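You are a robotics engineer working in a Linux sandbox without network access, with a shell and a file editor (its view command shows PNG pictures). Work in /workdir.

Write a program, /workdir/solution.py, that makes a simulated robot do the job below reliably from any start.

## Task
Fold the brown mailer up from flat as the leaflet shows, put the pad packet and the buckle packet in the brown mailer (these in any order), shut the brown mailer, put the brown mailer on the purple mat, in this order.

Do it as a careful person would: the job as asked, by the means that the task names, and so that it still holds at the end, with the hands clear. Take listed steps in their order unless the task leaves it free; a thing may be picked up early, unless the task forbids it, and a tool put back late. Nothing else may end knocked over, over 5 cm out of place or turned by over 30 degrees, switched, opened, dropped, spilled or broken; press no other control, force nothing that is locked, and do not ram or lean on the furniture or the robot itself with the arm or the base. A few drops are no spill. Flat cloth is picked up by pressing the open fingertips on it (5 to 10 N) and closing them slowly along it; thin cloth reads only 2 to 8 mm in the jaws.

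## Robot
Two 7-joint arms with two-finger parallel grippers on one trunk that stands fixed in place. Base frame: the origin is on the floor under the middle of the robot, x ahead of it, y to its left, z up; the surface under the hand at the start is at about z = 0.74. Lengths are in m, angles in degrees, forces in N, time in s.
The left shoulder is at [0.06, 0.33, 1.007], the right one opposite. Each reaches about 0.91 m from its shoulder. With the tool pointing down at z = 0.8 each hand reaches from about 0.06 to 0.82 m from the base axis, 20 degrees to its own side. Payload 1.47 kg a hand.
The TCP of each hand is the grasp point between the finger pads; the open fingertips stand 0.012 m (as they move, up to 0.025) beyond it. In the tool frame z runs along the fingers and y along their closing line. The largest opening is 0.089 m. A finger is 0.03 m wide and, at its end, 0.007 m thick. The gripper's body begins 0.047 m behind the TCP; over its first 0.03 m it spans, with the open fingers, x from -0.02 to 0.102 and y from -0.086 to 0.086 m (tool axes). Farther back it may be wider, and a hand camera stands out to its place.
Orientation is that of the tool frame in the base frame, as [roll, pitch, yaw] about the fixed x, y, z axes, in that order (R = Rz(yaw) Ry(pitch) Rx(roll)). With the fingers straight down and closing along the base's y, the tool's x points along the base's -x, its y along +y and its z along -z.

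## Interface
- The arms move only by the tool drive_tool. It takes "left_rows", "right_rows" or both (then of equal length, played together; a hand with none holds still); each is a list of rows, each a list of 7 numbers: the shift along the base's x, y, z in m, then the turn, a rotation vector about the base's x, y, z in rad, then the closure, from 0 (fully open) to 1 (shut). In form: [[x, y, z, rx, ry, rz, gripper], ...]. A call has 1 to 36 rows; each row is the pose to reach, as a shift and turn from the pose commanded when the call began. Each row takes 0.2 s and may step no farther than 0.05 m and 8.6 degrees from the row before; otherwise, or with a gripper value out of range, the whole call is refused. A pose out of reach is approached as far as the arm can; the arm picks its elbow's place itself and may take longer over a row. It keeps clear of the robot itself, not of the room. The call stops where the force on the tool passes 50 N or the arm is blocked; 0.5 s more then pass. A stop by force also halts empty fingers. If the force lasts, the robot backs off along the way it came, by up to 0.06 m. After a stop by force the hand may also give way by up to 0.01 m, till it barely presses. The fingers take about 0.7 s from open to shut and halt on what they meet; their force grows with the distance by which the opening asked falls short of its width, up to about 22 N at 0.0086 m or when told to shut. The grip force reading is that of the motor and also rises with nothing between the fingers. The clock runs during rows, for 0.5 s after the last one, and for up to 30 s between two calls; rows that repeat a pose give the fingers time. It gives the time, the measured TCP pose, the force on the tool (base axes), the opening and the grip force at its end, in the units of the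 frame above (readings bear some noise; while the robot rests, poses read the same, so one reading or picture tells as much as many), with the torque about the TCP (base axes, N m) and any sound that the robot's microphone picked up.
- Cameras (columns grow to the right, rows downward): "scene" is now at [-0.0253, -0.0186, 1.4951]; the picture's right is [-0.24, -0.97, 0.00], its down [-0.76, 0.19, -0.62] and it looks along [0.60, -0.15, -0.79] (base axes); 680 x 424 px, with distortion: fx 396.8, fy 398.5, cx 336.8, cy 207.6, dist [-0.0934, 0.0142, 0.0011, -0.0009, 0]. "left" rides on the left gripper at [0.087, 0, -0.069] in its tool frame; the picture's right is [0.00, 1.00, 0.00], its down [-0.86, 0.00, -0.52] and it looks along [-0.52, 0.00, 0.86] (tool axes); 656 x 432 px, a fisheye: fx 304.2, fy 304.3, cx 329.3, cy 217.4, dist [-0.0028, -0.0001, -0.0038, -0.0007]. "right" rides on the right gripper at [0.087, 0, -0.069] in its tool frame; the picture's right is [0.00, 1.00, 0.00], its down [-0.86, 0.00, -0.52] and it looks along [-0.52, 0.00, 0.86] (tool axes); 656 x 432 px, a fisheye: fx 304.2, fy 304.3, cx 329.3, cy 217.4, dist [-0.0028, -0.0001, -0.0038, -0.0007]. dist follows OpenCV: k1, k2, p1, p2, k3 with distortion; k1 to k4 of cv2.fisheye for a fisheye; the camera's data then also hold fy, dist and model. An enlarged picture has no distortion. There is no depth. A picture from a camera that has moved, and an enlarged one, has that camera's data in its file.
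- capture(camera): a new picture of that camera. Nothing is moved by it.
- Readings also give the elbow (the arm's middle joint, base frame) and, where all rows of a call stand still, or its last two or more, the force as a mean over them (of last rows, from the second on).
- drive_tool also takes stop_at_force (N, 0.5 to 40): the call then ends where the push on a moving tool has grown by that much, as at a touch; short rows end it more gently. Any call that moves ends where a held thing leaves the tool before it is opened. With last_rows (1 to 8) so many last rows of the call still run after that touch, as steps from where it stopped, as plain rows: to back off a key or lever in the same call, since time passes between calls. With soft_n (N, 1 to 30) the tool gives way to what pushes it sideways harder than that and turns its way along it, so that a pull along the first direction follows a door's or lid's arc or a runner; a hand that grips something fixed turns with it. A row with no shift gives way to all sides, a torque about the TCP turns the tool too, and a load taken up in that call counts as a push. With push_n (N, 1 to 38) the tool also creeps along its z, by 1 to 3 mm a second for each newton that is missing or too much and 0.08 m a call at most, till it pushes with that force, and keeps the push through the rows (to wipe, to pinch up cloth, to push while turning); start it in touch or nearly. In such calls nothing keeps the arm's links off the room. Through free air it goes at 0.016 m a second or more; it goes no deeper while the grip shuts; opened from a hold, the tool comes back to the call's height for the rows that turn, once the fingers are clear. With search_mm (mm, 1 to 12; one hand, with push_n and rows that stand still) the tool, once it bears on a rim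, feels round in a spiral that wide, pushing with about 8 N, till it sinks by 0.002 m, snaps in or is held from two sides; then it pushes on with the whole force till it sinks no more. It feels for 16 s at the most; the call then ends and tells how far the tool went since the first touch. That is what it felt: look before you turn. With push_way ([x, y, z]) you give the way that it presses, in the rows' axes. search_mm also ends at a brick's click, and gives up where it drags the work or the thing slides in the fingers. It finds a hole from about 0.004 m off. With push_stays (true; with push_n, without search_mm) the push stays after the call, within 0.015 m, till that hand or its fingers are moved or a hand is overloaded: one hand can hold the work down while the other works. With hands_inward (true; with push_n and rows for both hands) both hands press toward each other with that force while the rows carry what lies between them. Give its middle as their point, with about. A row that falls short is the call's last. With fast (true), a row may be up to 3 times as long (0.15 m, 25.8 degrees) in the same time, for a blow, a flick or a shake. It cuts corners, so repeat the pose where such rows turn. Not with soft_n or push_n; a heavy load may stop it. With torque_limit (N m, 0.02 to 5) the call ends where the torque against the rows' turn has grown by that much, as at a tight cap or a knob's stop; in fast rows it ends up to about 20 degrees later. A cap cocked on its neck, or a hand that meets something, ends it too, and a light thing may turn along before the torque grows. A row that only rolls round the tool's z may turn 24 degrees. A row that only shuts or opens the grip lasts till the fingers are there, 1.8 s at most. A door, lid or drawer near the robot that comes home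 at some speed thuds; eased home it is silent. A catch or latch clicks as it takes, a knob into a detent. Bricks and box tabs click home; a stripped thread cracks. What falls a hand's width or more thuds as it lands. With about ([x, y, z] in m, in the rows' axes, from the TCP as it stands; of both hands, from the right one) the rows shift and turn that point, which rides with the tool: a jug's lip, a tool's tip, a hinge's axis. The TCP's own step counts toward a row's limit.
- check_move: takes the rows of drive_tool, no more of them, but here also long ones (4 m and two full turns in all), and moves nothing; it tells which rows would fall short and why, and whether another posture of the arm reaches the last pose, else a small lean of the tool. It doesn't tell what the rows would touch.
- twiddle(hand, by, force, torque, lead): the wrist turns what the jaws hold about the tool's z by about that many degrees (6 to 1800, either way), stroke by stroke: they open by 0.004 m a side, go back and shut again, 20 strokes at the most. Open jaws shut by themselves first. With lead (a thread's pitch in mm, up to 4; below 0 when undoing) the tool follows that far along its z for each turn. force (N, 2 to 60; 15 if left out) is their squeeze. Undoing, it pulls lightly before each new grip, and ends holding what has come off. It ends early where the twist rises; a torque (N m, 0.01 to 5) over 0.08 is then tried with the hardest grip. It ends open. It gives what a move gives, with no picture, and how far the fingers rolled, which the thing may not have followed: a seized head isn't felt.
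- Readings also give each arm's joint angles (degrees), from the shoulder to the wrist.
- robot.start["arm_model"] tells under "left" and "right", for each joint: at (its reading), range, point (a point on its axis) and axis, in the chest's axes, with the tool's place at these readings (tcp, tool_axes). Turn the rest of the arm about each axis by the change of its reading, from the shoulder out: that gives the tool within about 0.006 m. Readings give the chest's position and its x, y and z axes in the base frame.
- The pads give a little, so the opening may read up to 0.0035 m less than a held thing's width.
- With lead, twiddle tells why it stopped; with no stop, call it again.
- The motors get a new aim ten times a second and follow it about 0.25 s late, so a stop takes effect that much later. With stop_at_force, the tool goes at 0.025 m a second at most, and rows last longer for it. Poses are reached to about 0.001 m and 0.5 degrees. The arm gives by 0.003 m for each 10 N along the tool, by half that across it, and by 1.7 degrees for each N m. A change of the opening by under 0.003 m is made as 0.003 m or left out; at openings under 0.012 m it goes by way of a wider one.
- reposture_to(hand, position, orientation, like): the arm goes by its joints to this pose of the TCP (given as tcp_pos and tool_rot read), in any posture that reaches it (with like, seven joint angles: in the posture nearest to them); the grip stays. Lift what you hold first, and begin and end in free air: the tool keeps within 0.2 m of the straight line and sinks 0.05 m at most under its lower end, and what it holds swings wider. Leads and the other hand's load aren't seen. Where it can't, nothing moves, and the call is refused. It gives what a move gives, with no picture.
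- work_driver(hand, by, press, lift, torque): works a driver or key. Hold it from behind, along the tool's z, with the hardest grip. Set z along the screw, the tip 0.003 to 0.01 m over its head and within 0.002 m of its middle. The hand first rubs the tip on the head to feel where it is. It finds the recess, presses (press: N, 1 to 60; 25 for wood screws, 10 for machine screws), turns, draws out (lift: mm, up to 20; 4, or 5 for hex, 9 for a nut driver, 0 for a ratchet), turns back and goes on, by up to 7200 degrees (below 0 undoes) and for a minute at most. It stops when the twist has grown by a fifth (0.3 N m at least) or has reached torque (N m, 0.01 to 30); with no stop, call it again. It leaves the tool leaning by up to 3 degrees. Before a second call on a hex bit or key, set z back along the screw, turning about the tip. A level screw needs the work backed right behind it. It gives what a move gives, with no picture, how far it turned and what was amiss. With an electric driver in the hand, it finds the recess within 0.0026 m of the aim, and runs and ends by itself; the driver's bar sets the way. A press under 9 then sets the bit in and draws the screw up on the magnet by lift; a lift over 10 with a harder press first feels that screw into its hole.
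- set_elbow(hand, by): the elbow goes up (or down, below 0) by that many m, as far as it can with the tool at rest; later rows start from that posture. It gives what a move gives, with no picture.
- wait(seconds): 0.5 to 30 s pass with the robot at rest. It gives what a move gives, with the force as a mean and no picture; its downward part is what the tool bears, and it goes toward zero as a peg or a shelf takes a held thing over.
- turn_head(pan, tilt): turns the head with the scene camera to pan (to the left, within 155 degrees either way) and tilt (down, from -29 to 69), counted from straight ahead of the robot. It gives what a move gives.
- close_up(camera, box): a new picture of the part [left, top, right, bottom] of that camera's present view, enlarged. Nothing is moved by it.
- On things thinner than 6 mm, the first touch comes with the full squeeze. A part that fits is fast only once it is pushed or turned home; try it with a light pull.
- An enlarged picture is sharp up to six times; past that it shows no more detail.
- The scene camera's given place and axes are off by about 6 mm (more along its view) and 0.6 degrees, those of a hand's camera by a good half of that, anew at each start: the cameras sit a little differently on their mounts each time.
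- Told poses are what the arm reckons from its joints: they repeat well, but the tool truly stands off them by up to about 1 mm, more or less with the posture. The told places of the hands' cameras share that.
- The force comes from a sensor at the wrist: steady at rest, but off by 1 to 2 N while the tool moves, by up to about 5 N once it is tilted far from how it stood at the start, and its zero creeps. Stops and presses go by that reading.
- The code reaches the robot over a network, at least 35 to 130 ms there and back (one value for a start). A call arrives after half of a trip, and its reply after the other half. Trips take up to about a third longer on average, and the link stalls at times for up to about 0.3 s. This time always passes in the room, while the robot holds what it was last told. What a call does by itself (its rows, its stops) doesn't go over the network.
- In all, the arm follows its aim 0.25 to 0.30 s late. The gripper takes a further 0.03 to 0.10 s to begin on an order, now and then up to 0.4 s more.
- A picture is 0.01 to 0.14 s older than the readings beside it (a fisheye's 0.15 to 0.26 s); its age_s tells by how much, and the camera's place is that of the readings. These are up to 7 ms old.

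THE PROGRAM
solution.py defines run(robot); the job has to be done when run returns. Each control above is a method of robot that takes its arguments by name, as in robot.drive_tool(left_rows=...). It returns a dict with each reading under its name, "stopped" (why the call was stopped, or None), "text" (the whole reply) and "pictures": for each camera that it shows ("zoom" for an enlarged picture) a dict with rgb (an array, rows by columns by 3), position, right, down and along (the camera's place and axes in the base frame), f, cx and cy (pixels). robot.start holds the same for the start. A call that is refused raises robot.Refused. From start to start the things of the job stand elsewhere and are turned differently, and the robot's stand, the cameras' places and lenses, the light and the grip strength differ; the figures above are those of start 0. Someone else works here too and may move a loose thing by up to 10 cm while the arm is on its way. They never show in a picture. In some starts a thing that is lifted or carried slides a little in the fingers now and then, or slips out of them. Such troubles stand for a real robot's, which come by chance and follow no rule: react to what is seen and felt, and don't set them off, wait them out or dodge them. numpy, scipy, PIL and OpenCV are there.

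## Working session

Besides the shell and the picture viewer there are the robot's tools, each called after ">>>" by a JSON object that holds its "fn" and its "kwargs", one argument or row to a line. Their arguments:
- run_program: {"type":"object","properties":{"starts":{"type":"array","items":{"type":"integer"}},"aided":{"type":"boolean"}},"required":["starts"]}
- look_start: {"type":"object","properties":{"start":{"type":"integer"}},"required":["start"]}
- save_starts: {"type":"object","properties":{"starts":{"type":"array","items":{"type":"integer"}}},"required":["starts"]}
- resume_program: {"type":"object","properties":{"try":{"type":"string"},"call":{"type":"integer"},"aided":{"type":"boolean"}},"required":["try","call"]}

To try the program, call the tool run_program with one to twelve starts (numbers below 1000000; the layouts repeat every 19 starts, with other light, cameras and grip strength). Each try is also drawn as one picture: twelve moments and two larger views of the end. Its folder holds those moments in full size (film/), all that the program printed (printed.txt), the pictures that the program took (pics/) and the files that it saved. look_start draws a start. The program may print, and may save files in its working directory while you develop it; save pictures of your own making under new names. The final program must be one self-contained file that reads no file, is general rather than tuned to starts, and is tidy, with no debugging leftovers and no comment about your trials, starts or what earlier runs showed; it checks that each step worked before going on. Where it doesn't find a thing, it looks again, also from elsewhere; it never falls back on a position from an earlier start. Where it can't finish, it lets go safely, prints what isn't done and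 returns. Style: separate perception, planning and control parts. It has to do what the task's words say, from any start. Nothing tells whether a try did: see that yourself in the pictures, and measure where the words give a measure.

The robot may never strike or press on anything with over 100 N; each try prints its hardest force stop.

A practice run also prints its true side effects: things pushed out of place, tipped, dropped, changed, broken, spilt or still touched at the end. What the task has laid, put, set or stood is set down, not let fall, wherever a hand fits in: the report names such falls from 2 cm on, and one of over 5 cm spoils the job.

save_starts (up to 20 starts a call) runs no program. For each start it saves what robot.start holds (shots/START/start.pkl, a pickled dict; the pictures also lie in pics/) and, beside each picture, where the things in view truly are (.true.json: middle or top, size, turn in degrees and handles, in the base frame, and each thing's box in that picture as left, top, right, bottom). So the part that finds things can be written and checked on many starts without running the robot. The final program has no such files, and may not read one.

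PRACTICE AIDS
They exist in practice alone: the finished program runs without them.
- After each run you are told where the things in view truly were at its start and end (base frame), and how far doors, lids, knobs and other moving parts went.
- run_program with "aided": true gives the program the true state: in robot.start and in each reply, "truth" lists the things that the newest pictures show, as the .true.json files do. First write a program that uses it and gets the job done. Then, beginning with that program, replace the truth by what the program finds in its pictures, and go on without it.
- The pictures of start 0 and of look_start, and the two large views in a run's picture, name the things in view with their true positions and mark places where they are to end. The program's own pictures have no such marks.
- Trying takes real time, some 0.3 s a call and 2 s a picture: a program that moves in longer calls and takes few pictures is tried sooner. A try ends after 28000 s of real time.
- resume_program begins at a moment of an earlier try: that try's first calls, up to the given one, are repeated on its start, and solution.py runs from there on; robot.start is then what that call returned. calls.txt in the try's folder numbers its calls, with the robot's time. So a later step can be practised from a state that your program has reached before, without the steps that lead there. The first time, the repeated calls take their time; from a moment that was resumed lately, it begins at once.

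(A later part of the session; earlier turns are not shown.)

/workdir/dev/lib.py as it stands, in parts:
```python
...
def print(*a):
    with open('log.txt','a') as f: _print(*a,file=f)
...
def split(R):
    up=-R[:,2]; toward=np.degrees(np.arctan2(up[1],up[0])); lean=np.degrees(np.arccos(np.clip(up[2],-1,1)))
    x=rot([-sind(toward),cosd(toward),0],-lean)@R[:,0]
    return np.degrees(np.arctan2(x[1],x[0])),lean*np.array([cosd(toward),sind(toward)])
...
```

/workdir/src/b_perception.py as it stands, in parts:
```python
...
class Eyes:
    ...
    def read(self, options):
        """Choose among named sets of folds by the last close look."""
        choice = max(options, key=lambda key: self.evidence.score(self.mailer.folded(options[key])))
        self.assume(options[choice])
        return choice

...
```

```bash
cd /workdir && cat > dev/lidst.py <<'EOF'
import sys,re,glob
for d in sorted(glob.glob('/workdir/runs/%s_*'%sys.argv[1])):
    try: L=list(open(d+'/moves.txt'))
    except: continue
    s={}; out=[]; prev=None
    log=open(d+'/log.txt').read()
    for l in L:
        before=dict(s); s.update(re.findall(r'(\w+)=(-?\d+)',l))
        m=re.match(r'#(\d+) lower_lid<shut l (-[34]\d\.\d),(-2\d\.\d),([78]\d\.\d) g(\S+) F\S+,\S+,(\S+) ',l)
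        if m and int(s.get('lid',0))<80:
            n=int(m.group(1)); e=[x for x in re.findall(r'#(\d+) track \S+ err (\S+)',log) if int(x[0])<n][-1][1]
            out.append('Fz%s W%s/%s fr%s e%s'%(m.group(6),before.get('LWg'),before.get('RWg'),before.get('fron'),e))
    if out: print(d.split('runs/')[1].replace('_start',' '),' || '.join(out))
EOF
python3 dev/lidst.py "07[458]"; sed -n '/^def lid_shutting/,/^def [a-k,m-z]/p;/^def wing_crease/,/^def /p' src/c_planning.py
```

```text
074 103 Fz3.2 W88/89 fr91 e0.4,-0.3,0.4
074 105 Fz3.8 W88/90 fr91 e-0.2,-1.1,-0.2
074 106 Fz3.8 W88/88 fr91 e0.2,0.1,0.0
074 107 Fz2.6 W88/88 fr91 e0.2,-0.8,-0.0
074 108 Fz3.6 W88/88 fr91 e-0.4,-1.4,0.1
074 109 Fz3.5 W88/88 fr91 e0.1,-1.3,-0.4
074 110 Fz3.1 W88/88 fr91 e0.4,-0.1,-0.2
074 111 Fz3.6 W88/88 fr91 e-0.1,-1.4,-0.2
074 113 Fz3.7 W88/88 fr91 e1.6,0.1,-0.0
074 88 Fz2.7 W89/88 fr91 e1.2,-0.9,-0.4
074 91 Fz3.2 W89/89 fr91 e0.3,-0.9,-0.1
074 93 Fz2.4 W88/88 fr91 e-0.0,-0.7,-0.1
075 112 Fz3.5 W90/90 fr91 e-0.9,-0.3,-0.1
075 114 Fz4.6 W89/92 fr91 e-0.7,-0.2,-0.1
075 115 Fz2.9 W88/88 fr91 e1.0,0.2,0.5
075 116 Fz3.7 W88/88 fr91 e0.2,-0.8,0.1
075 117 Fz3.6 W88/87 fr91 e0.3,-1.1,0.0
075 118 Fz3.6 W88/87 fr91 e-0.0,-0.3,0.0
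075 119 Fz3.6 W90/90 fr91 e0.5,-0.6,-0.1
075 120 Fz3.0 W89/89 fr91 e-0.2,-0.6,0.0
075 122 Fz3.8 W88/87 fr91 e0.3,-1.1,-0.1
075 123 Fz3.4 W87/89 fr91 e-0.6,-1.1,0.2
075 129 Fz3.1 W89/88 fr91 e-0.1,-0.4,-0.4
078 143 Fz3.5 W88/88 fr91 e0.1,-0.2,0.3
078 144 Fz15.0 W87/89 fr91 e-0.3,-1.0,0.2 || Fz2.6 W87/89 fr89 e-0.4,-0.9,0.2
078 145 Fz15.4 W89/87 fr91 e0.4,-0.9,0.0 || Fz4.0 W89/87 fr88 e0.7,-0.8,-0.2
078 146 Fz15.3 W88/88 fr91 e-0.2,-1.3,0.2 || Fz2.9 W88/88 fr88 e0.4,-1.4,0.2
078 147 Fz3.3 W88/89 fr91 e0.8,-1.2,-0.3
078 148 Fz2.3 W88/88 fr91 e0.2,-0.7,-0.2
078 149 Fz3.2 W88/87 fr91 e0.5,-1.1,0.3
078 150 Fz5.3 W89/91 fr91 e-0.5,0.2,0.1
078 151 Fz3.7 W88/88 fr91 e0.4,-1.3,-0.2
078 152 Fz2.8 W88/88 fr91 e0.2,-1.2,0.5
def wing_crease(side):
    """Paths to a wing of the upright lid, to overbend it and to leave it."""
    wing = Flap(np.array([77, 51.5, 112]), X, -Y)

    def pushing(angle):
        toward = np.interp(angle, (0, 140), (15, -42))
        radius = np.interp(angle, (45, 105), (42, 38))
        return wing.pushed(aim(toward + 175, toward, 68), radius, angle)

    behind = pushing(-15)
    come = [behind.but(185, 20, 130), behind.but(x=165), behind]
    leave = [pushing(a) for a in (140, 115, 90, 70)] + [pushing(70).moved(75, -15, 20)]
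    return [on_side(side, p) for p in (come, [pushing(a) for a in range(0, 166, 15)], leave)]


def lid_shutting():
def lid_shutting():
    """Paths on which one finger pulls the lid down while the other steers the tuck flap in."""
    def steering(lid, tuck, on_lid, on_tuck):
        flap = Flap(LID.point(LID_LENGTH, lid, 0), Z, -Y)
        return pads_at(LID.point(on_lid, lid), flap.point(on_tuck, lid + tuck), 0)

    def pressing(lid, on_lid, y, z):
        return pads_at(LID.point(on_lid, lid), (LID.hinge[0], y, z), 0)

    steer = [steering(*row) for row in (
        (-6, 66, 96, 44), (0, 72, 94, 44), (7, 72, 92, 44), (14, 72, 88, 44), (20, 72, 84, 44),
        (28, 74, 76, 42), (35, 78, 68, 40), (40, 88, 62, 38), (44, 98, 58, 36), (48, 108, 56, 35),
        (51, 116, 55, 34), (51, 118, 55, 34), (51, 118, 55, 34))]
    enter = [steering(*row) for row in (
        (54, 119, 55, 33), (57, 119, 55, 32), (60, 117, 55, 31), (64, 112, 55, 28),
        (67, 106, 55, 25))] + [pressing(70, 56, -49, 73), pressing(75, 57, -54, 73)]
    press = [pressing(*row) for row in (
        (81, 58, -56, 70), (86, 59, -56, 67), (90, 60, -56, 64), (93, 60, -56, 63),
        (95, 60, -56, 62.5))]
    come = [steer[0].but(-170, 0, 200), steer[0].but(x=-130, z=210), steer[0].but(z=205)]
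    leave = [press[-1].but(z=175), press[-1].but(x=-170, z=175)]
    return come, steer, enter, press, leave


def clamp(squeeze, lean, lift=0):
```

```bash
cd /workdir && wc -l src/*.py && cat mk && cat ed && ls runs 2>/dev/null | tail -5; ls
```

```text
  158 src/a_geometry.py
  539 src/b_perception.py
  595 src/c_planning.py
  242 src/d_control.py
  590 src/e_job.py
 2124 total
#!/bin/bash
# mk final | mk "cfg python" [run step]
cd /workdir; cat src/[a-e]_*.py > solution.py
if [ "$1" != final ]; then cat dev/wrap.py >> solution.py; [ -f dev/hook.py ] && cat dev/hook.py >> solution.py; echo "CFG.update($1)" >> solution.py
 if [ -n "$2" ]; then l=$(grep "'what': '[a-z ]*$3" runs/$2*/states.txt | head -1); echo "CFG.update(resume=$l)" >> solution.py; base=$(cat runs/$2*/base 2>/dev/null || echo 0); echo "resume at call $(( $(echo "$l" | sed "s/{'n': \([0-9]*\).*/\1/") + base ))"; fi
fi; python3 -m py_compile solution.py
#!/bin/bash
cd /workdir; python3 -c "import sys; sys.path.insert(0,'/workdir'); from sub import *; exec(sys.stdin.read())"
078_start148
078_start149
078_start150
078_start151
078_start152
__pycache__
dev
dump.py
ed
geo.py
last.sh
log.sh
mk
mv.sh
ortho.py
pics
runs
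shots
solution.py
src
src_074
src_075
src_077
start0
sub.py
sum.sh
tile.py
```

```bash
cd /workdir && cat src/b_perception.py
```

```text
# ================================================================================================
# Perception
# ================================================================================================

CARD_WARMTH = 0.77  # log(red / blue) of the card less that of the table
FAINT_EDGES, CLEAR_EDGES = 0.55, 0.6
MOUNT_SPREAD = {"scene": (6, 6, 10, 0.6, 0.6, 0.6), "left": (4, 4, 5, 0.4, 0.4, 0.4),
                "right": (4, 4, 5, 0.4, 0.4, 0.4)}


def tints(rgb):
    """Warmth and greenness of an image: log ratios that light and shade leave alone."""
    red, green, blue = np.moveaxis(np.log(rgb.astype(np.float32) + 4), -1, 0)
    return red - blue, green - (red + blue) / 2


def packet_colours(warmth, green):
    """Where each packet's colour shows, given tints less those of the table."""
    return {"pad": (warmth < -0.35) & (green < 0.2), "buckle": (green > 0.15) & (warmth > -0.1)}


def sample(image, pixels, outside=0.0):
    return ndimage.map_coordinates(image, [pixels[..., 1], pixels[..., 0]], order=1, cval=outside)


def disc(radius):
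    return cv2.getStructuringElement(cv2.MORPH_ELLIPSE, (2 * radius + 1,) * 2)


def blobs(mask):
    """Connected parts of a mask, largest first."""
    labels, count = ndimage.label(mask)
    areas = np.bincount(labels.ravel(), minlength=count + 1)[1:]
    return [labels == index + 1 for index in np.argsort(-areas)[:20]]


class View:
    """A picture with its camera. `mount` corrects the camera's told place and axes."""

    def __init__(self, picture, camera, mount):
        self.picture, self.camera, self.rgb = picture, camera, picture["rgb"]
        self.told_eye = to_bench(picture["position"])
        self.told_axes = np.array([picture[k] for k in ("right", "down", "along")]) @ BENCH_AXES
        self.warmth, self.green = tints(cv2.GaussianBlur(self.rgb.astype(np.float32), (0, 0), 0.7))
        self.remount(mount)

    def remount(self, mount):
        self.eye = self.told_eye + mount[:3] @ self.told_axes
        self.axes = turn(mount[3:], 1) @ self.told_axes

    def project(self, points):
        lens = self.picture
        x, y, z = np.moveaxis((points - self.eye) @ self.axes.T, -1, 0)
        if lens.get("model") == "fisheye":
            radius = np.hypot(x, y) + 1e-9
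            angle = np.minimum(np.arctan2(radius, z), 1.5)
            scale = angle * np.polyval([*lens["dist"][::-1], 1], angle ** 2) / radius
            u, v = x * scale, y * scale
        else:
            u, v = x / np.maximum(z, 1), y / np.maximum(z, 1)
            if lens.get("dist") is not None:
                k1, k2, p1, p2, k3 = lens["dist"]
                r2 = u * u + v * v
                scale = np.polyval([k3, k2, k1, 1], r2)
                u, v = (u * scale + 2 * p1 * u * v + p2 * (r2 + 2 * u * u),
                        v * scale + 2 * p2 * u * v + p1 * (r2 + 2 * v * v))
        return np.stack([lens["f"] * u + lens["cx"],
                         lens.get("fy", lens["f"]) * v + lens["cy"]], -1)

    def onto_table(self, points):
        """Where the lines of sight through the points meet the table."""
        rays = points - self.eye
        return self.eye - rays * self.eye[2] / rays[..., 2:]

    def colours_at(self, points):
        pixels = self.project(points).astype(np.float32)
        return cv2.remap(self.rgb.astype(np.float32), pixels, None, cv2.INTER_LINEAR)


class CardModel:
    """Points along the panels' edges, and the means to draw and to see through the card."""

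    def __init__(self, spacing=5):
        self.outlines = [np.array(panel.outline, float) for panel in PANELS.values()]
        self.labels = np.full((600, 600), -1, np.int16)
        for index, outline in enumerate(self.outlines):
            cv2.fillPoly(self.labels, [np.int32(np.round(outline + 300))], index)
        rows = []
        for index, outline in enumerate(self.outlines):
            sense = np.sign(cv2.contourArea(np.float32(outline), oriented=True))
            for start, end in zip(outline, np.roll(outline, -1, axis=0)):
                count = max(1, round(np.linalg.norm(end - start) / spacing))
                along = unit(end - start)
                for share in (np.arange(count) + 0.5) / count:
                    rows.append([index, *(start + share * (end - start)), HALF_CARD, *along, 0,
                                 sense * along[1], -sense * along[0], 0])
        rows = np.array(rows)
        self.panel = rows[:, 0].astype(int)
        self.point, self.along, self.outward = rows[:, 1:4], rows[:, 4:7], rows[:, 7:]
        names = list(PANELS)
        parent = np.array([names.index(p.parent) if p.parent else -2 for p in PANELS.values()])
        beside = self.label_at(self.point + 2 * self.outward)
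        self.is_cut = (beside < 0) | ((parent[self.panel] != beside)
                                      & (parent[beside] != self.panel))

    def label_at(self, points):
        cells = np.clip(np.round(points[..., :2] + 300), 0, 599).astype(int)
        return self.labels[cells[..., 1], cells[..., 0]]

    def edges(self, mailer):
        """Edge points on the bench with their tangents, outward ways and panel normals."""
        axes, shift = (part[self.panel] for part in mailer.transforms())
        point, along, outward = (np.einsum("nij,nj->ni", axes, vectors)
                                 for vectors in (self.point, self.along, self.outward))
        return point + shift, along, outward, axes[:, :, 2]

    def silhouette(self, mailer, project, shape):
        mask = np.zeros(shape, np.uint8)
        for outline, axes, shift in zip(self.outlines, *mailer.transforms()):
            flat = np.c_[outline, np.zeros(len(outline))]
            faces = project(np.array([flat, flat + 2 * HALF_CARD * Z]) @ axes.T + shift)
            faces = np.int32(np.round(faces * 16))
            following = np.roll(faces, -1, axis=1)
            rims = np.stack([faces[0], following[0], following[1], faces[1]], 1)
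            for polygon in (*faces, *rims):
                cv2.fillPoly(mask, [polygon], 1, shift=4)
        return mask

    def hidden(self, mailer, points, eye):
        """Which points have some panel between themselves and the eye."""
        covered = np.zeros(len(points), bool)
        for index, (axes, shift) in enumerate(zip(*mailer.transforms())):
            start, ray = (points - shift) @ axes, unit(eye - points) @ axes
            reach = (HALF_CARD - start[:, 2]) / (ray[:, 2] + 1e-9)
            covered |= (reach > 1) & (self.label_at(start + reach[:, None] * ray) == index)
        return covered


CARD = CardModel()


class Plan:
    """The bench seen from above, sorted by colour into table, card, mat and other things."""

    CELL, LOW, HIGH = 2, np.array([-760, 120]), np.array([760, 1100])

    def __init__(self, view):
        self.view = view
        x, y = np.meshgrid(*(np.arange(a, b, self.CELL) for a, b in zip(self.LOW, self.HIGH)))
        self.points = np.stack([x, y, np.zeros_like(x)], -1).astype(float)
        rgb = cv2.GaussianBlur(view.colours_at(self.points), (0, 0), 1)
        self.light = rgb.mean(-1)
        lit = self.light > 20
        warmth, green = tints(rgb)
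        middle = (abs(x) < 450) & (abs(y - 580) < 200) & lit
        bluest = middle & (warmth < np.percentile(warmth[middle], 40))
        self.warmth, self.green = (tint - np.median(tint[bluest]) for tint in (warmth, green))
        self.bare = lit & (abs(self.warmth + 0.05) < 0.25) & (abs(self.green) < 0.1)
        parts = blobs(ndimage.binary_opening(self.bare, disc(3)))
        top = np.any([part for part in parts if (part & middle).sum() > 0.05 * middle.sum()], 0)
        self.corners = np.percentile(self.points[top][:, :2], (0.5, 99.5), axis=0)
        self.table = ((self.points[..., :2] > self.corners[0] + 6)
                      & (self.points[..., :2] < self.corners[1] - 6)).all(-1)
        self.card = self.table & (self.warmth > CARD_WARMTH - 0.2) & (abs(self.green) < 0.15)
        self.pale = self.table & ~self.card & (self.warmth > 0.15) & (abs(self.green) < 0.1)
        purple = self.table & (self.green < -0.18) & (abs(self.warmth - 0.33) < 0.25)
        self.purple = ndimage.binary_opening(ndimage.binary_closing(purple, disc(4)))
        self.leaflet = self._leaflet()
        self.leaflet_points = self.points[self.leaflet]

    def centre_of(self, mask):
        return self.points[mask].mean(0)

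    def mat(self):
        """The purple mat's place, or None."""
        for blob in blobs(self.purple)[:2]:
            centre, size, yaw = cv2.minAreaRect(np.float32(self.points[blob][:, :2]))
            if size[0] < size[1]:
                size, yaw = size[::-1], yaw + 90
            if np.abs(np.subtract(size, MAT_SIZE)).max() < 20:
                return Place(*centre, wrap(yaw, 180))
        return None

    def free_depth(self, left, right):
        """How far ahead the table is clear of the leaflet's stand, between two values of x."""
        x, y, _ = self.leaflet_points.T
        return y[(x > left) & (x < right)].min(initial=self.corners[1, 1])

    def _leaflet(self):
        """The large pale thing that stands at the back of the table."""
        back = self.points[..., 1] > self.corners[1, 1] - 40
        mask = np.zeros_like(back)
        for blob in blobs(ndimage.binary_opening(self.pale, disc(4))):
            if blob.sum() * self.CELL ** 2 > 8000 and (blob & back).any():
                mask |= blob
        return ndimage.binary_fill_holes(mask)

    def packets(self):
        """Rough centres of the packets in sight, by name. Glare can wash a packet's colour out."""
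        colours = packet_colours(self.warmth, self.green)
        tone = self.warmth - self._ground(self.warmth)
        colours["pad"] |= ndimage.binary_opening((tone < -0.13) & (self.green < 0.1), disc(5))
        white = ~self.card & (tone > 0.06) & (self.light > 1.2 * self._ground(self.light))
        marks = self.table & (colours["pad"] | colours["buckle"] | white)
        mat = ndimage.binary_fill_holes(self.purple)
        marks &= ~ndimage.binary_dilation(self.leaflet | mat, disc(4))
        patches = [blob for blob in blobs(ndimage.binary_closing(marks, disc(5)))
                   if 700 < blob.sum() * self.CELL ** 2 < 13000 and self._lies_free(blob)]
        seeds = {}
        for name, colour in colours.items():
            counts = [(patch & colour).sum() for patch in patches]
            if max(counts, default=0) > 12:
                index = np.argmax(counts)
                seeds[name] = index, self.centre_of(patches[index] & colour)
        taken = [index for index, _ in seeds.values()]
        spare = [index for index in range(len(patches)) if index not in taken]
        for name, index in zip([name for name in colours if name not in seeds], spare):
            seeds[name] = index, self.centre_of(patches[index])
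        apart = [np.linalg.norm(self.points - seed, axis=-1) for _, seed in seeds.values()]
        return {name: self.centre_of(patches[index] & (distance <= np.min(apart, 0)))
                for (name, (index, _)), distance in zip(seeds.items(), apart)}

    def _ground(self, image):
        """At each spot, an image's mean over the bare table nearby."""
        bare = np.float32(self.bare & self.table)
        return cv2.blur(image * bare, (81, 81)) / (cv2.blur(bare, (81, 81)) + 1e-6)

    def _lies_free(self, blob):
        """Whether a patch is compact and has bare table round much of it, unlike part of an arm."""
        grown = ndimage.binary_dilation(blob, disc(4))
        rim = ndimage.binary_dilation(grown, disc(2)) & ~grown
        return (self.bare[rim].mean() > 0.4 and self.table[rim].mean() > 0.75
                and ndimage.binary_erosion(ndimage.binary_fill_holes(blob), disc(4)).any())

    def mailer(self, guess, yaws):
        """The mailer, folded as guessed, wherever and however turned its outline fits best."""
        gain = np.float32(self.card) - self.bare
        reach, best = 150, (-np.inf, None)
        for yaw in yaws:
            trial = Mailer(guess.place._replace(yaw=yaw), guess.folds)
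            mask = CARD.silhouette(
                trial, lambda p: (self.view.onto_table(p) - guess.place.origin)[..., :2]
                / self.CELL + reach, (2 * reach + 1,) * 2)
            template = 2 * np.float32(mask) - cv2.dilate(mask, disc(10))
            score = cv2.filter2D(gain, -1, template, borderType=cv2.BORDER_CONSTANT)
            if score.max() > best[0]:
                x, y, _ = self.points.reshape(-1, 3)[score.argmax()]
                best = score.max(), Mailer(Place(x, y, yaw), guess.folds)
        return best[1]


def match_outline(view, mailer, reach):
    """Pair points of the expected silhouette with card-to-table edges within `reach` pixels.

    Gives the edge points' numbers, the face of the card that each is on, the edges' normals and
    pixels, and how many points were looked for.
    """
    fine = 3
    height, width = view.warmth.shape
    mask = CARD.silhouette(mailer, lambda p: view.project(p) * fine, (height * fine, width * fine))
    point, along, _, normal = CARD.edges(mailer)
    middle = view.project(point)
    tangent = unit(view.project(point + along) - middle + 1e-9)
    lift = view.project(point + HALF_CARD * normal) - middle
    number = np.tile(np.arange(len(point)), 2)
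    tangent = np.r_[tangent, -tangent]
    across = tangent[:, ::-1] * (1, -1)
    face = np.sign((lift[number] * across).sum(1))
    pixel = middle[number] + face[:, None] * lift[number]
    probes = sample(mask, (pixel + np.reshape([-4, 1.2, 5], (3, 1, 1)) * across) * fine)
    keep = (probes[0] == 1) & (probes[1:] == 0).all(0)
    keep &= ((pixel > reach + 6) & (pixel < np.array([width, height]) - reach - 6)).all(1)
    number, face, pixel, across, tangent = (a[keep] for a in (number, face, pixel, across, tangent))

    offsets = np.arange(-reach - 5, reach + 6)
    lines = pixel[:, None] + offsets[:, None] * across[:, None]
    profile = np.mean([sample(view.warmth, lines + k * tangent[:, None]) for k in (-2, 0, 2)], 0)
    fall = -ndimage.gaussian_filter1d(profile, 1, order=1)
    rows, peak = np.arange(len(pixel)), fall[:, 5:-5].argmax(1) + 5
    before, top, after = (fall[rows, peak + k] for k in (-1, 0, 1))
    shift = offsets[peak] + (after - before) / np.maximum(2 * (2 * top - before - after), 1e-6)
    step = np.mean([profile[rows, peak - k] - profile[rows, peak + k] for k in (3, 4, 5)], 0)
    found = (step > 0.75 * CARD_WARMTH) & (top >= np.maximum(before, after))
    pixel = pixel + shift[:, None] * across
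    return (number[found], face[found], across[found], pixel[found]), len(found)


def outline_errors(view, edges, match):
    point, _, _, normal = edges
    number, face, across, pixel = match
    on_face = point[number] + HALF_CARD * face[:, None] * normal[number]
    return ((view.project(on_face) - pixel) * across).sum(1)


def fit_mailer(views, guess, slack, mounts=None, reaches=(12, 6, 3)):
    """Fit the mailer's place and folds to its silhouette in the views.

    `slack` tells how far each crease may stray from the guess. Camera `mounts`, if given, are
    fitted too and updated. Gives the mailer and the share of its outline that was seen.
    """
    names, cameras = list(slack), list(mounts or ())
    prior = np.r_[guess.place, [guess.folds.get(n, 0) for n in names], np.zeros(6 * len(cameras))]
    spread = np.concatenate([(20, 20, 10), list(slack.values()), *map(MOUNT_SPREAD.get, cameras)])
    first_mount = 3 + len(names)
    values = np.concatenate([prior[:first_mount], *(mounts[camera] for camera in cameras)])

    def unpack(values):
        for camera, mount in zip(cameras, values[first_mount:].reshape(-1, 6)):
            mounts[camera] = mount.copy()
        for view in views if cameras else ():
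            view.remount(mounts[view.camera])
        return Mailer(Place(*values[:3]), {**guess.folds, **dict(zip(names, values[3:]))})

    def errors(values):
        edges = CARD.edges(unpack(values))
        return np.concatenate([outline_errors(v, edges, m) for v, m in zip(views, matches)])

    def costs(values, tolerance):
        ratio = errors(values) / tolerance
        return np.r_[0.6 * tolerance * np.sign(ratio) * np.sqrt(np.log1p(ratio ** 2)),
                     (values - prior) / spread]

    for reach in reaches:
        mailer = unpack(values)
        matches, sought = zip(*(match_outline(view, mailer, reach) for view in views))
        values = least_squares(costs, values, args=(reach / 3,), x_scale=spread, max_nfev=8).x
    seen = np.sum(np.abs(errors(values)) < 1.5) / max(sum(sought), 1)
    return unpack(values), seen


def fit_packet(view, name, near, reach=30):
    """Fit the edges of a packet that lies level near a point. Gives its place and their clarity."""
    length, width, height = PACKET_SIZE[name]
    half = reach + length // 2 + height + 4
    u, v = np.meshgrid(*[np.arange(-half, half + 1.0)] * 2)
    patch = np.stack([u, v, np.full_like(u, height)], -1)

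    def best_at(yaw):
        frame = Place(near[0], near[1], yaw)
        eye = frame.inward(view.eye)
        image = cv2.GaussianBlur(np.log(view.colours_at(frame.outward(patch)) + 10), (0, 0), 1)
        lines = []
        for axis, apart, run in ((0, width, length), (1, length, width)):
            slope = ndimage.uniform_filter1d(np.gradient(image, axis=axis), 5, axis=1 - axis)
            edge = np.tanh(np.linalg.norm(slope, axis=-1) / 0.12)
            line = ndimage.uniform_filter1d(edge, run - 2, axis=1 - axis)
            for way in (1, -1):
                flank = max(0, (way * eye[1 - axis] - apart / 2) * height / eye[2])
                lines += [np.roll(line, -round(way * (apart / 2 + extra) + 0.1), axis)
                          for extra in (0, flank)]
        score = np.prod(lines, 0).clip(0) ** (1 / len(lines)) * (np.hypot(u, v) <= reach)
        x, y, _ = frame.outward(patch.reshape(-1, 3)[score.argmax()])
        return score.max(), Place(x, y, wrap(yaw, 180))

    rough = max(map(best_at, range(0, 180, 5)))[1]
    score, place = max(best_at(rough.yaw + change) for change in range(-3, 4))
    return place, score


class Evidence:
    """Weighs shapes of the mailer against a view, by its silhouette and its dark cut edges."""

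    def __init__(self, view, mailer, leaflet=()):
        self.view = view
        inside = self._silhouette(mailer)
        around = (cv2.dilate(inside, disc(45)) > inside) & (view.rgb.max(-1) > 70)
        table = around & (view.warmth <= np.median(view.warmth[around]))
        warmth, green = (tint - np.median(tint[table]) for tint in (view.warmth, view.green))
        self.colours = {name: ndimage.binary_opening(mask, disc(2))
                        for name, mask in packet_colours(warmth, green).items()}
        self.card, self.blue = warmth > CARD_WARMTH - 0.15, warmth < 0.15
        self.bare = self.blue & ~ndimage.binary_dilation(self.colours["pad"], disc(8))
        self.blue = ndimage.binary_opening(self.blue & (green < 0.2), disc(2))
        light = cv2.GaussianBlur(np.log(view.rgb.astype(np.float32).mean(-1) + 4), (0, 0), 0.7)
        self.paper = (self._hull(leaflet) > 0) & (warmth < CARD_WARMTH - 0.25)
        self.paper &= light > np.median(light[table])
        dark = cv2.morphologyEx(light, cv2.MORPH_BLACKHAT, disc(4))
        self.dashes = cv2.GaussianBlur(np.minimum(dark, 0.5), (0, 0), 1.5)

    def _silhouette(self, mailer):
        return CARD.silhouette(mailer, self.view.project, self.view.warmth.shape)

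    def _hull(self, points):
        mask = np.zeros(self.view.warmth.shape, np.uint8)
        if len(points):
            cv2.fillConvexPoly(mask, cv2.convexHull(np.int32(self.view.project(points))), 1)
        return mask

    def misfit(self, mailer):
        """The share of the silhouette that shows table, or that card spills over."""
        inside = self._silhouette(mailer)
        around = cv2.dilate(inside, disc(15)) > inside
        return (self.bare[inside > 0].sum() + self.card[around].sum()) / max(inside.sum(), 1)

    def overlap(self, mailer):
        """The card in the silhouette less all else in it, in pixels."""
        return (2 * self.card[self._silhouette(mailer) > 0].astype(int) - 1).sum()

    def score(self, mailer):
        inside = self._silhouette(mailer) > 0
        point, along, outward, _ = CARD.edges(mailer)
        facing = CARD.is_cut & ((outward * unit(self.view.eye - point)).sum(1) > 0.3)
        facing[facing] = ~CARD.hidden(mailer, (point + 2 * outward)[facing], self.view.eye)
        dashes = np.mean([sample(self.dashes, self.view.project((point + k * along)[facing]))
                          for k in (-1.7, 0, 1.7)], 0)
        covered = int(self.card[inside].sum()) - int((self.bare | self.paper)[inside].sum())
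        return covered / 400 + (dashes - 0.08).sum()

    def holds(self, mailer, name):
        """Whether a packet shows in the tray's opening, and next to none of it on the rim."""
        opening = self._hull(mailer.place.outward([(x, y, 58) for x, y in PANELS["floor"].outline]))
        inside = (self.blue if name == "pad" else self.colours[name])[opening > 0].sum()
        beside = self.colours[name][cv2.dilate(opening, disc(12)) > opening].sum()
        return inside > max(0.008 * opening.sum(), 10 * beside)


class Eyes:
    """Takes the pictures and keeps track of the mailer and of the cameras' true mounts."""

    HEAD_POSES = ((0, 52), (20, 58), (-20, 58), (0, 44))

    def __init__(self, robot):
        self.robot = robot
        self.mounts = {camera: np.zeros(6) for camera in MOUNT_SPREAD}
        self.mailer = Mailer(USUAL_PLACE, dict.fromkeys(list(PANELS)[1:], 0))
        self.plan = self.evidence = None

    def view(self, camera):
        picture = self.robot.capture(camera=camera)["pictures"][camera]
        return View(picture, camera, self.mounts[camera])

    def zoom(self, points, margin=45):
        """An enlarged scene view of the points."""
        scene = self.plan.view
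        pixels = scene.project(np.concatenate([points + margin * way for way in (X, -X, Y, -Y)]))
        size = np.array(scene.rgb.shape[1::-1])
        half = size / 2 * min(1, (np.ptp(pixels, axis=0) / size).max())
        middle = np.clip((pixels.min(0) + pixels.max(0)) / 2, half, size - half)
        box = np.r_[middle - half, middle + half].round().astype(int).tolist()
        picture = self.robot.close_up(camera="scene", box=box)["pictures"]["zoom"]
        return View(picture, "scene", self.mounts["scene"])

    def survey(self):
        self.plan = Plan(self.view("scene"))
        return self.plan

    def search(self, finder):
        """Apply a finder to the bench's plan, turning the head until it gives something."""
        found = finder(self.survey())
        if found is None:
            for pan, tilt in self.HEAD_POSES[1:]:
                self.robot.turn_head(pan=pan, tilt=tilt)
                found = finder(self.survey())
                if found is not None:
                    break
            self.face_bench()
            self.survey()
        return found

    def face_bench(self):
        pan, tilt = self.HEAD_POSES[0]
        self.robot.turn_head(pan=pan, tilt=tilt)

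    def _slack(self):
        return {name: 1 if abs(angle) < 5 else 15 if "ear" in name else 4
                for name, angle in self.mailer.folds.items() if name != "floor"}

    def find_mailer(self, plan):
        """Look for the mailer all over the bench. Gives its place, or None.

        Once its lid is down it looks the same from behind, so it is then taken not to have turned.
        """
        most = 78 if self.mailer.folds.get("lid", 0) > 20 else 180
        rough = plan.mailer(self.mailer, wrap(self.mailer.place.yaw + np.arange(-most, most, 6)))
        rough = plan.mailer(rough, rough.place.yaw + np.arange(-8, 9, 2))
        fitted, _ = fit_mailer([plan.view], rough, self._slack(), reaches=(5, 3))
        if Evidence(plan.view, fitted).misfit(fitted) > 0.3:
            return None
        self.mailer = Mailer(fitted.place, self.mailer.folds)
        return fitted.place

    def is_unmoved(self):
        """Whether as much of the blank as the arms leave in sight lies where it was last seen."""
        fitted, seen = fit_mailer([self.view("scene")], self.mailer, {}, reaches=(10, 5, 3))
        return seen > 0.17 and fitted.place.near(self.mailer.place, 10, 4)

    def find_packet(self, plan, name):
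        """A packet's place, or None."""
        near = plan.packets().get(name)
        if near is None:
            return None
        place, clarity = fit_packet(self.zoom(near[None], margin=90), name, near)
        return place if clarity > FAINT_EDGES else None

    def inspect(self):
        """Take a close look at where the mailer is thought to be."""
        corners = [(x, y, 0) for x in (-170, 170) for y in (-80, 150)]
        points = np.r_[CARD.edges(self.mailer)[0], self.mailer.place.outward(corners)]
        self.evidence = Evidence(self.zoom(points), self.mailer, self.plan.leaflet_points)

    def track(self):
        """Refine the mailer's place from the last close look. Tells whether it was there."""
        fitted, seen = fit_mailer([self.evidence.view], self.mailer, self._slack())
        if seen < 0.2 or self.evidence.misfit(fitted) > 0.12:
            return False
        self.mailer = Mailer(fitted.place, self.mailer.folds)
        return True

    def assume(self, folds):
        self.mailer = self.mailer.folded(folds)

    def read(self, options):
        """Choose among named sets of folds by the last close look."""
        choice = max(options, key=lambda key: self.evidence.score(self.mailer.folded(options[key])))
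        self.assume(options[choice])
        return choice

    def read_fold(self, name, low, high, step):
        return self.read({angle: {name: angle} for angle in range(low, high + 1, step)})

    def read_lid(self, camera, at_most):
        """The lid's angle, from the mailer's outline in a side view."""
        look = Evidence(self.view(camera), self.mailer)
        options = [{"lid": lid, "tuck": tuck} for tuck, lowest in ((88, at_most), (50, 81))
                   for lid in range(lowest, 20, -3)]
        self.assume(max(options, key=lambda folds: look.overlap(self.mailer.folded(folds))))
        return self.mailer.folds["lid"]

    def calibrate(self, hand_views):
        """Find how the cameras truly sit, from their views of the flat blank."""
        self.inspect()
        mounts = dict(self.mounts)
        fitted, seen = fit_mailer([self.evidence.view, *hand_views], self.mailer, {}, mounts,
                                  reaches=(30, 16, 8, 4, 3))
        if seen > 0.4:
            self.mailer, self.mounts = fitted, mounts
        return seen > 0.4
```

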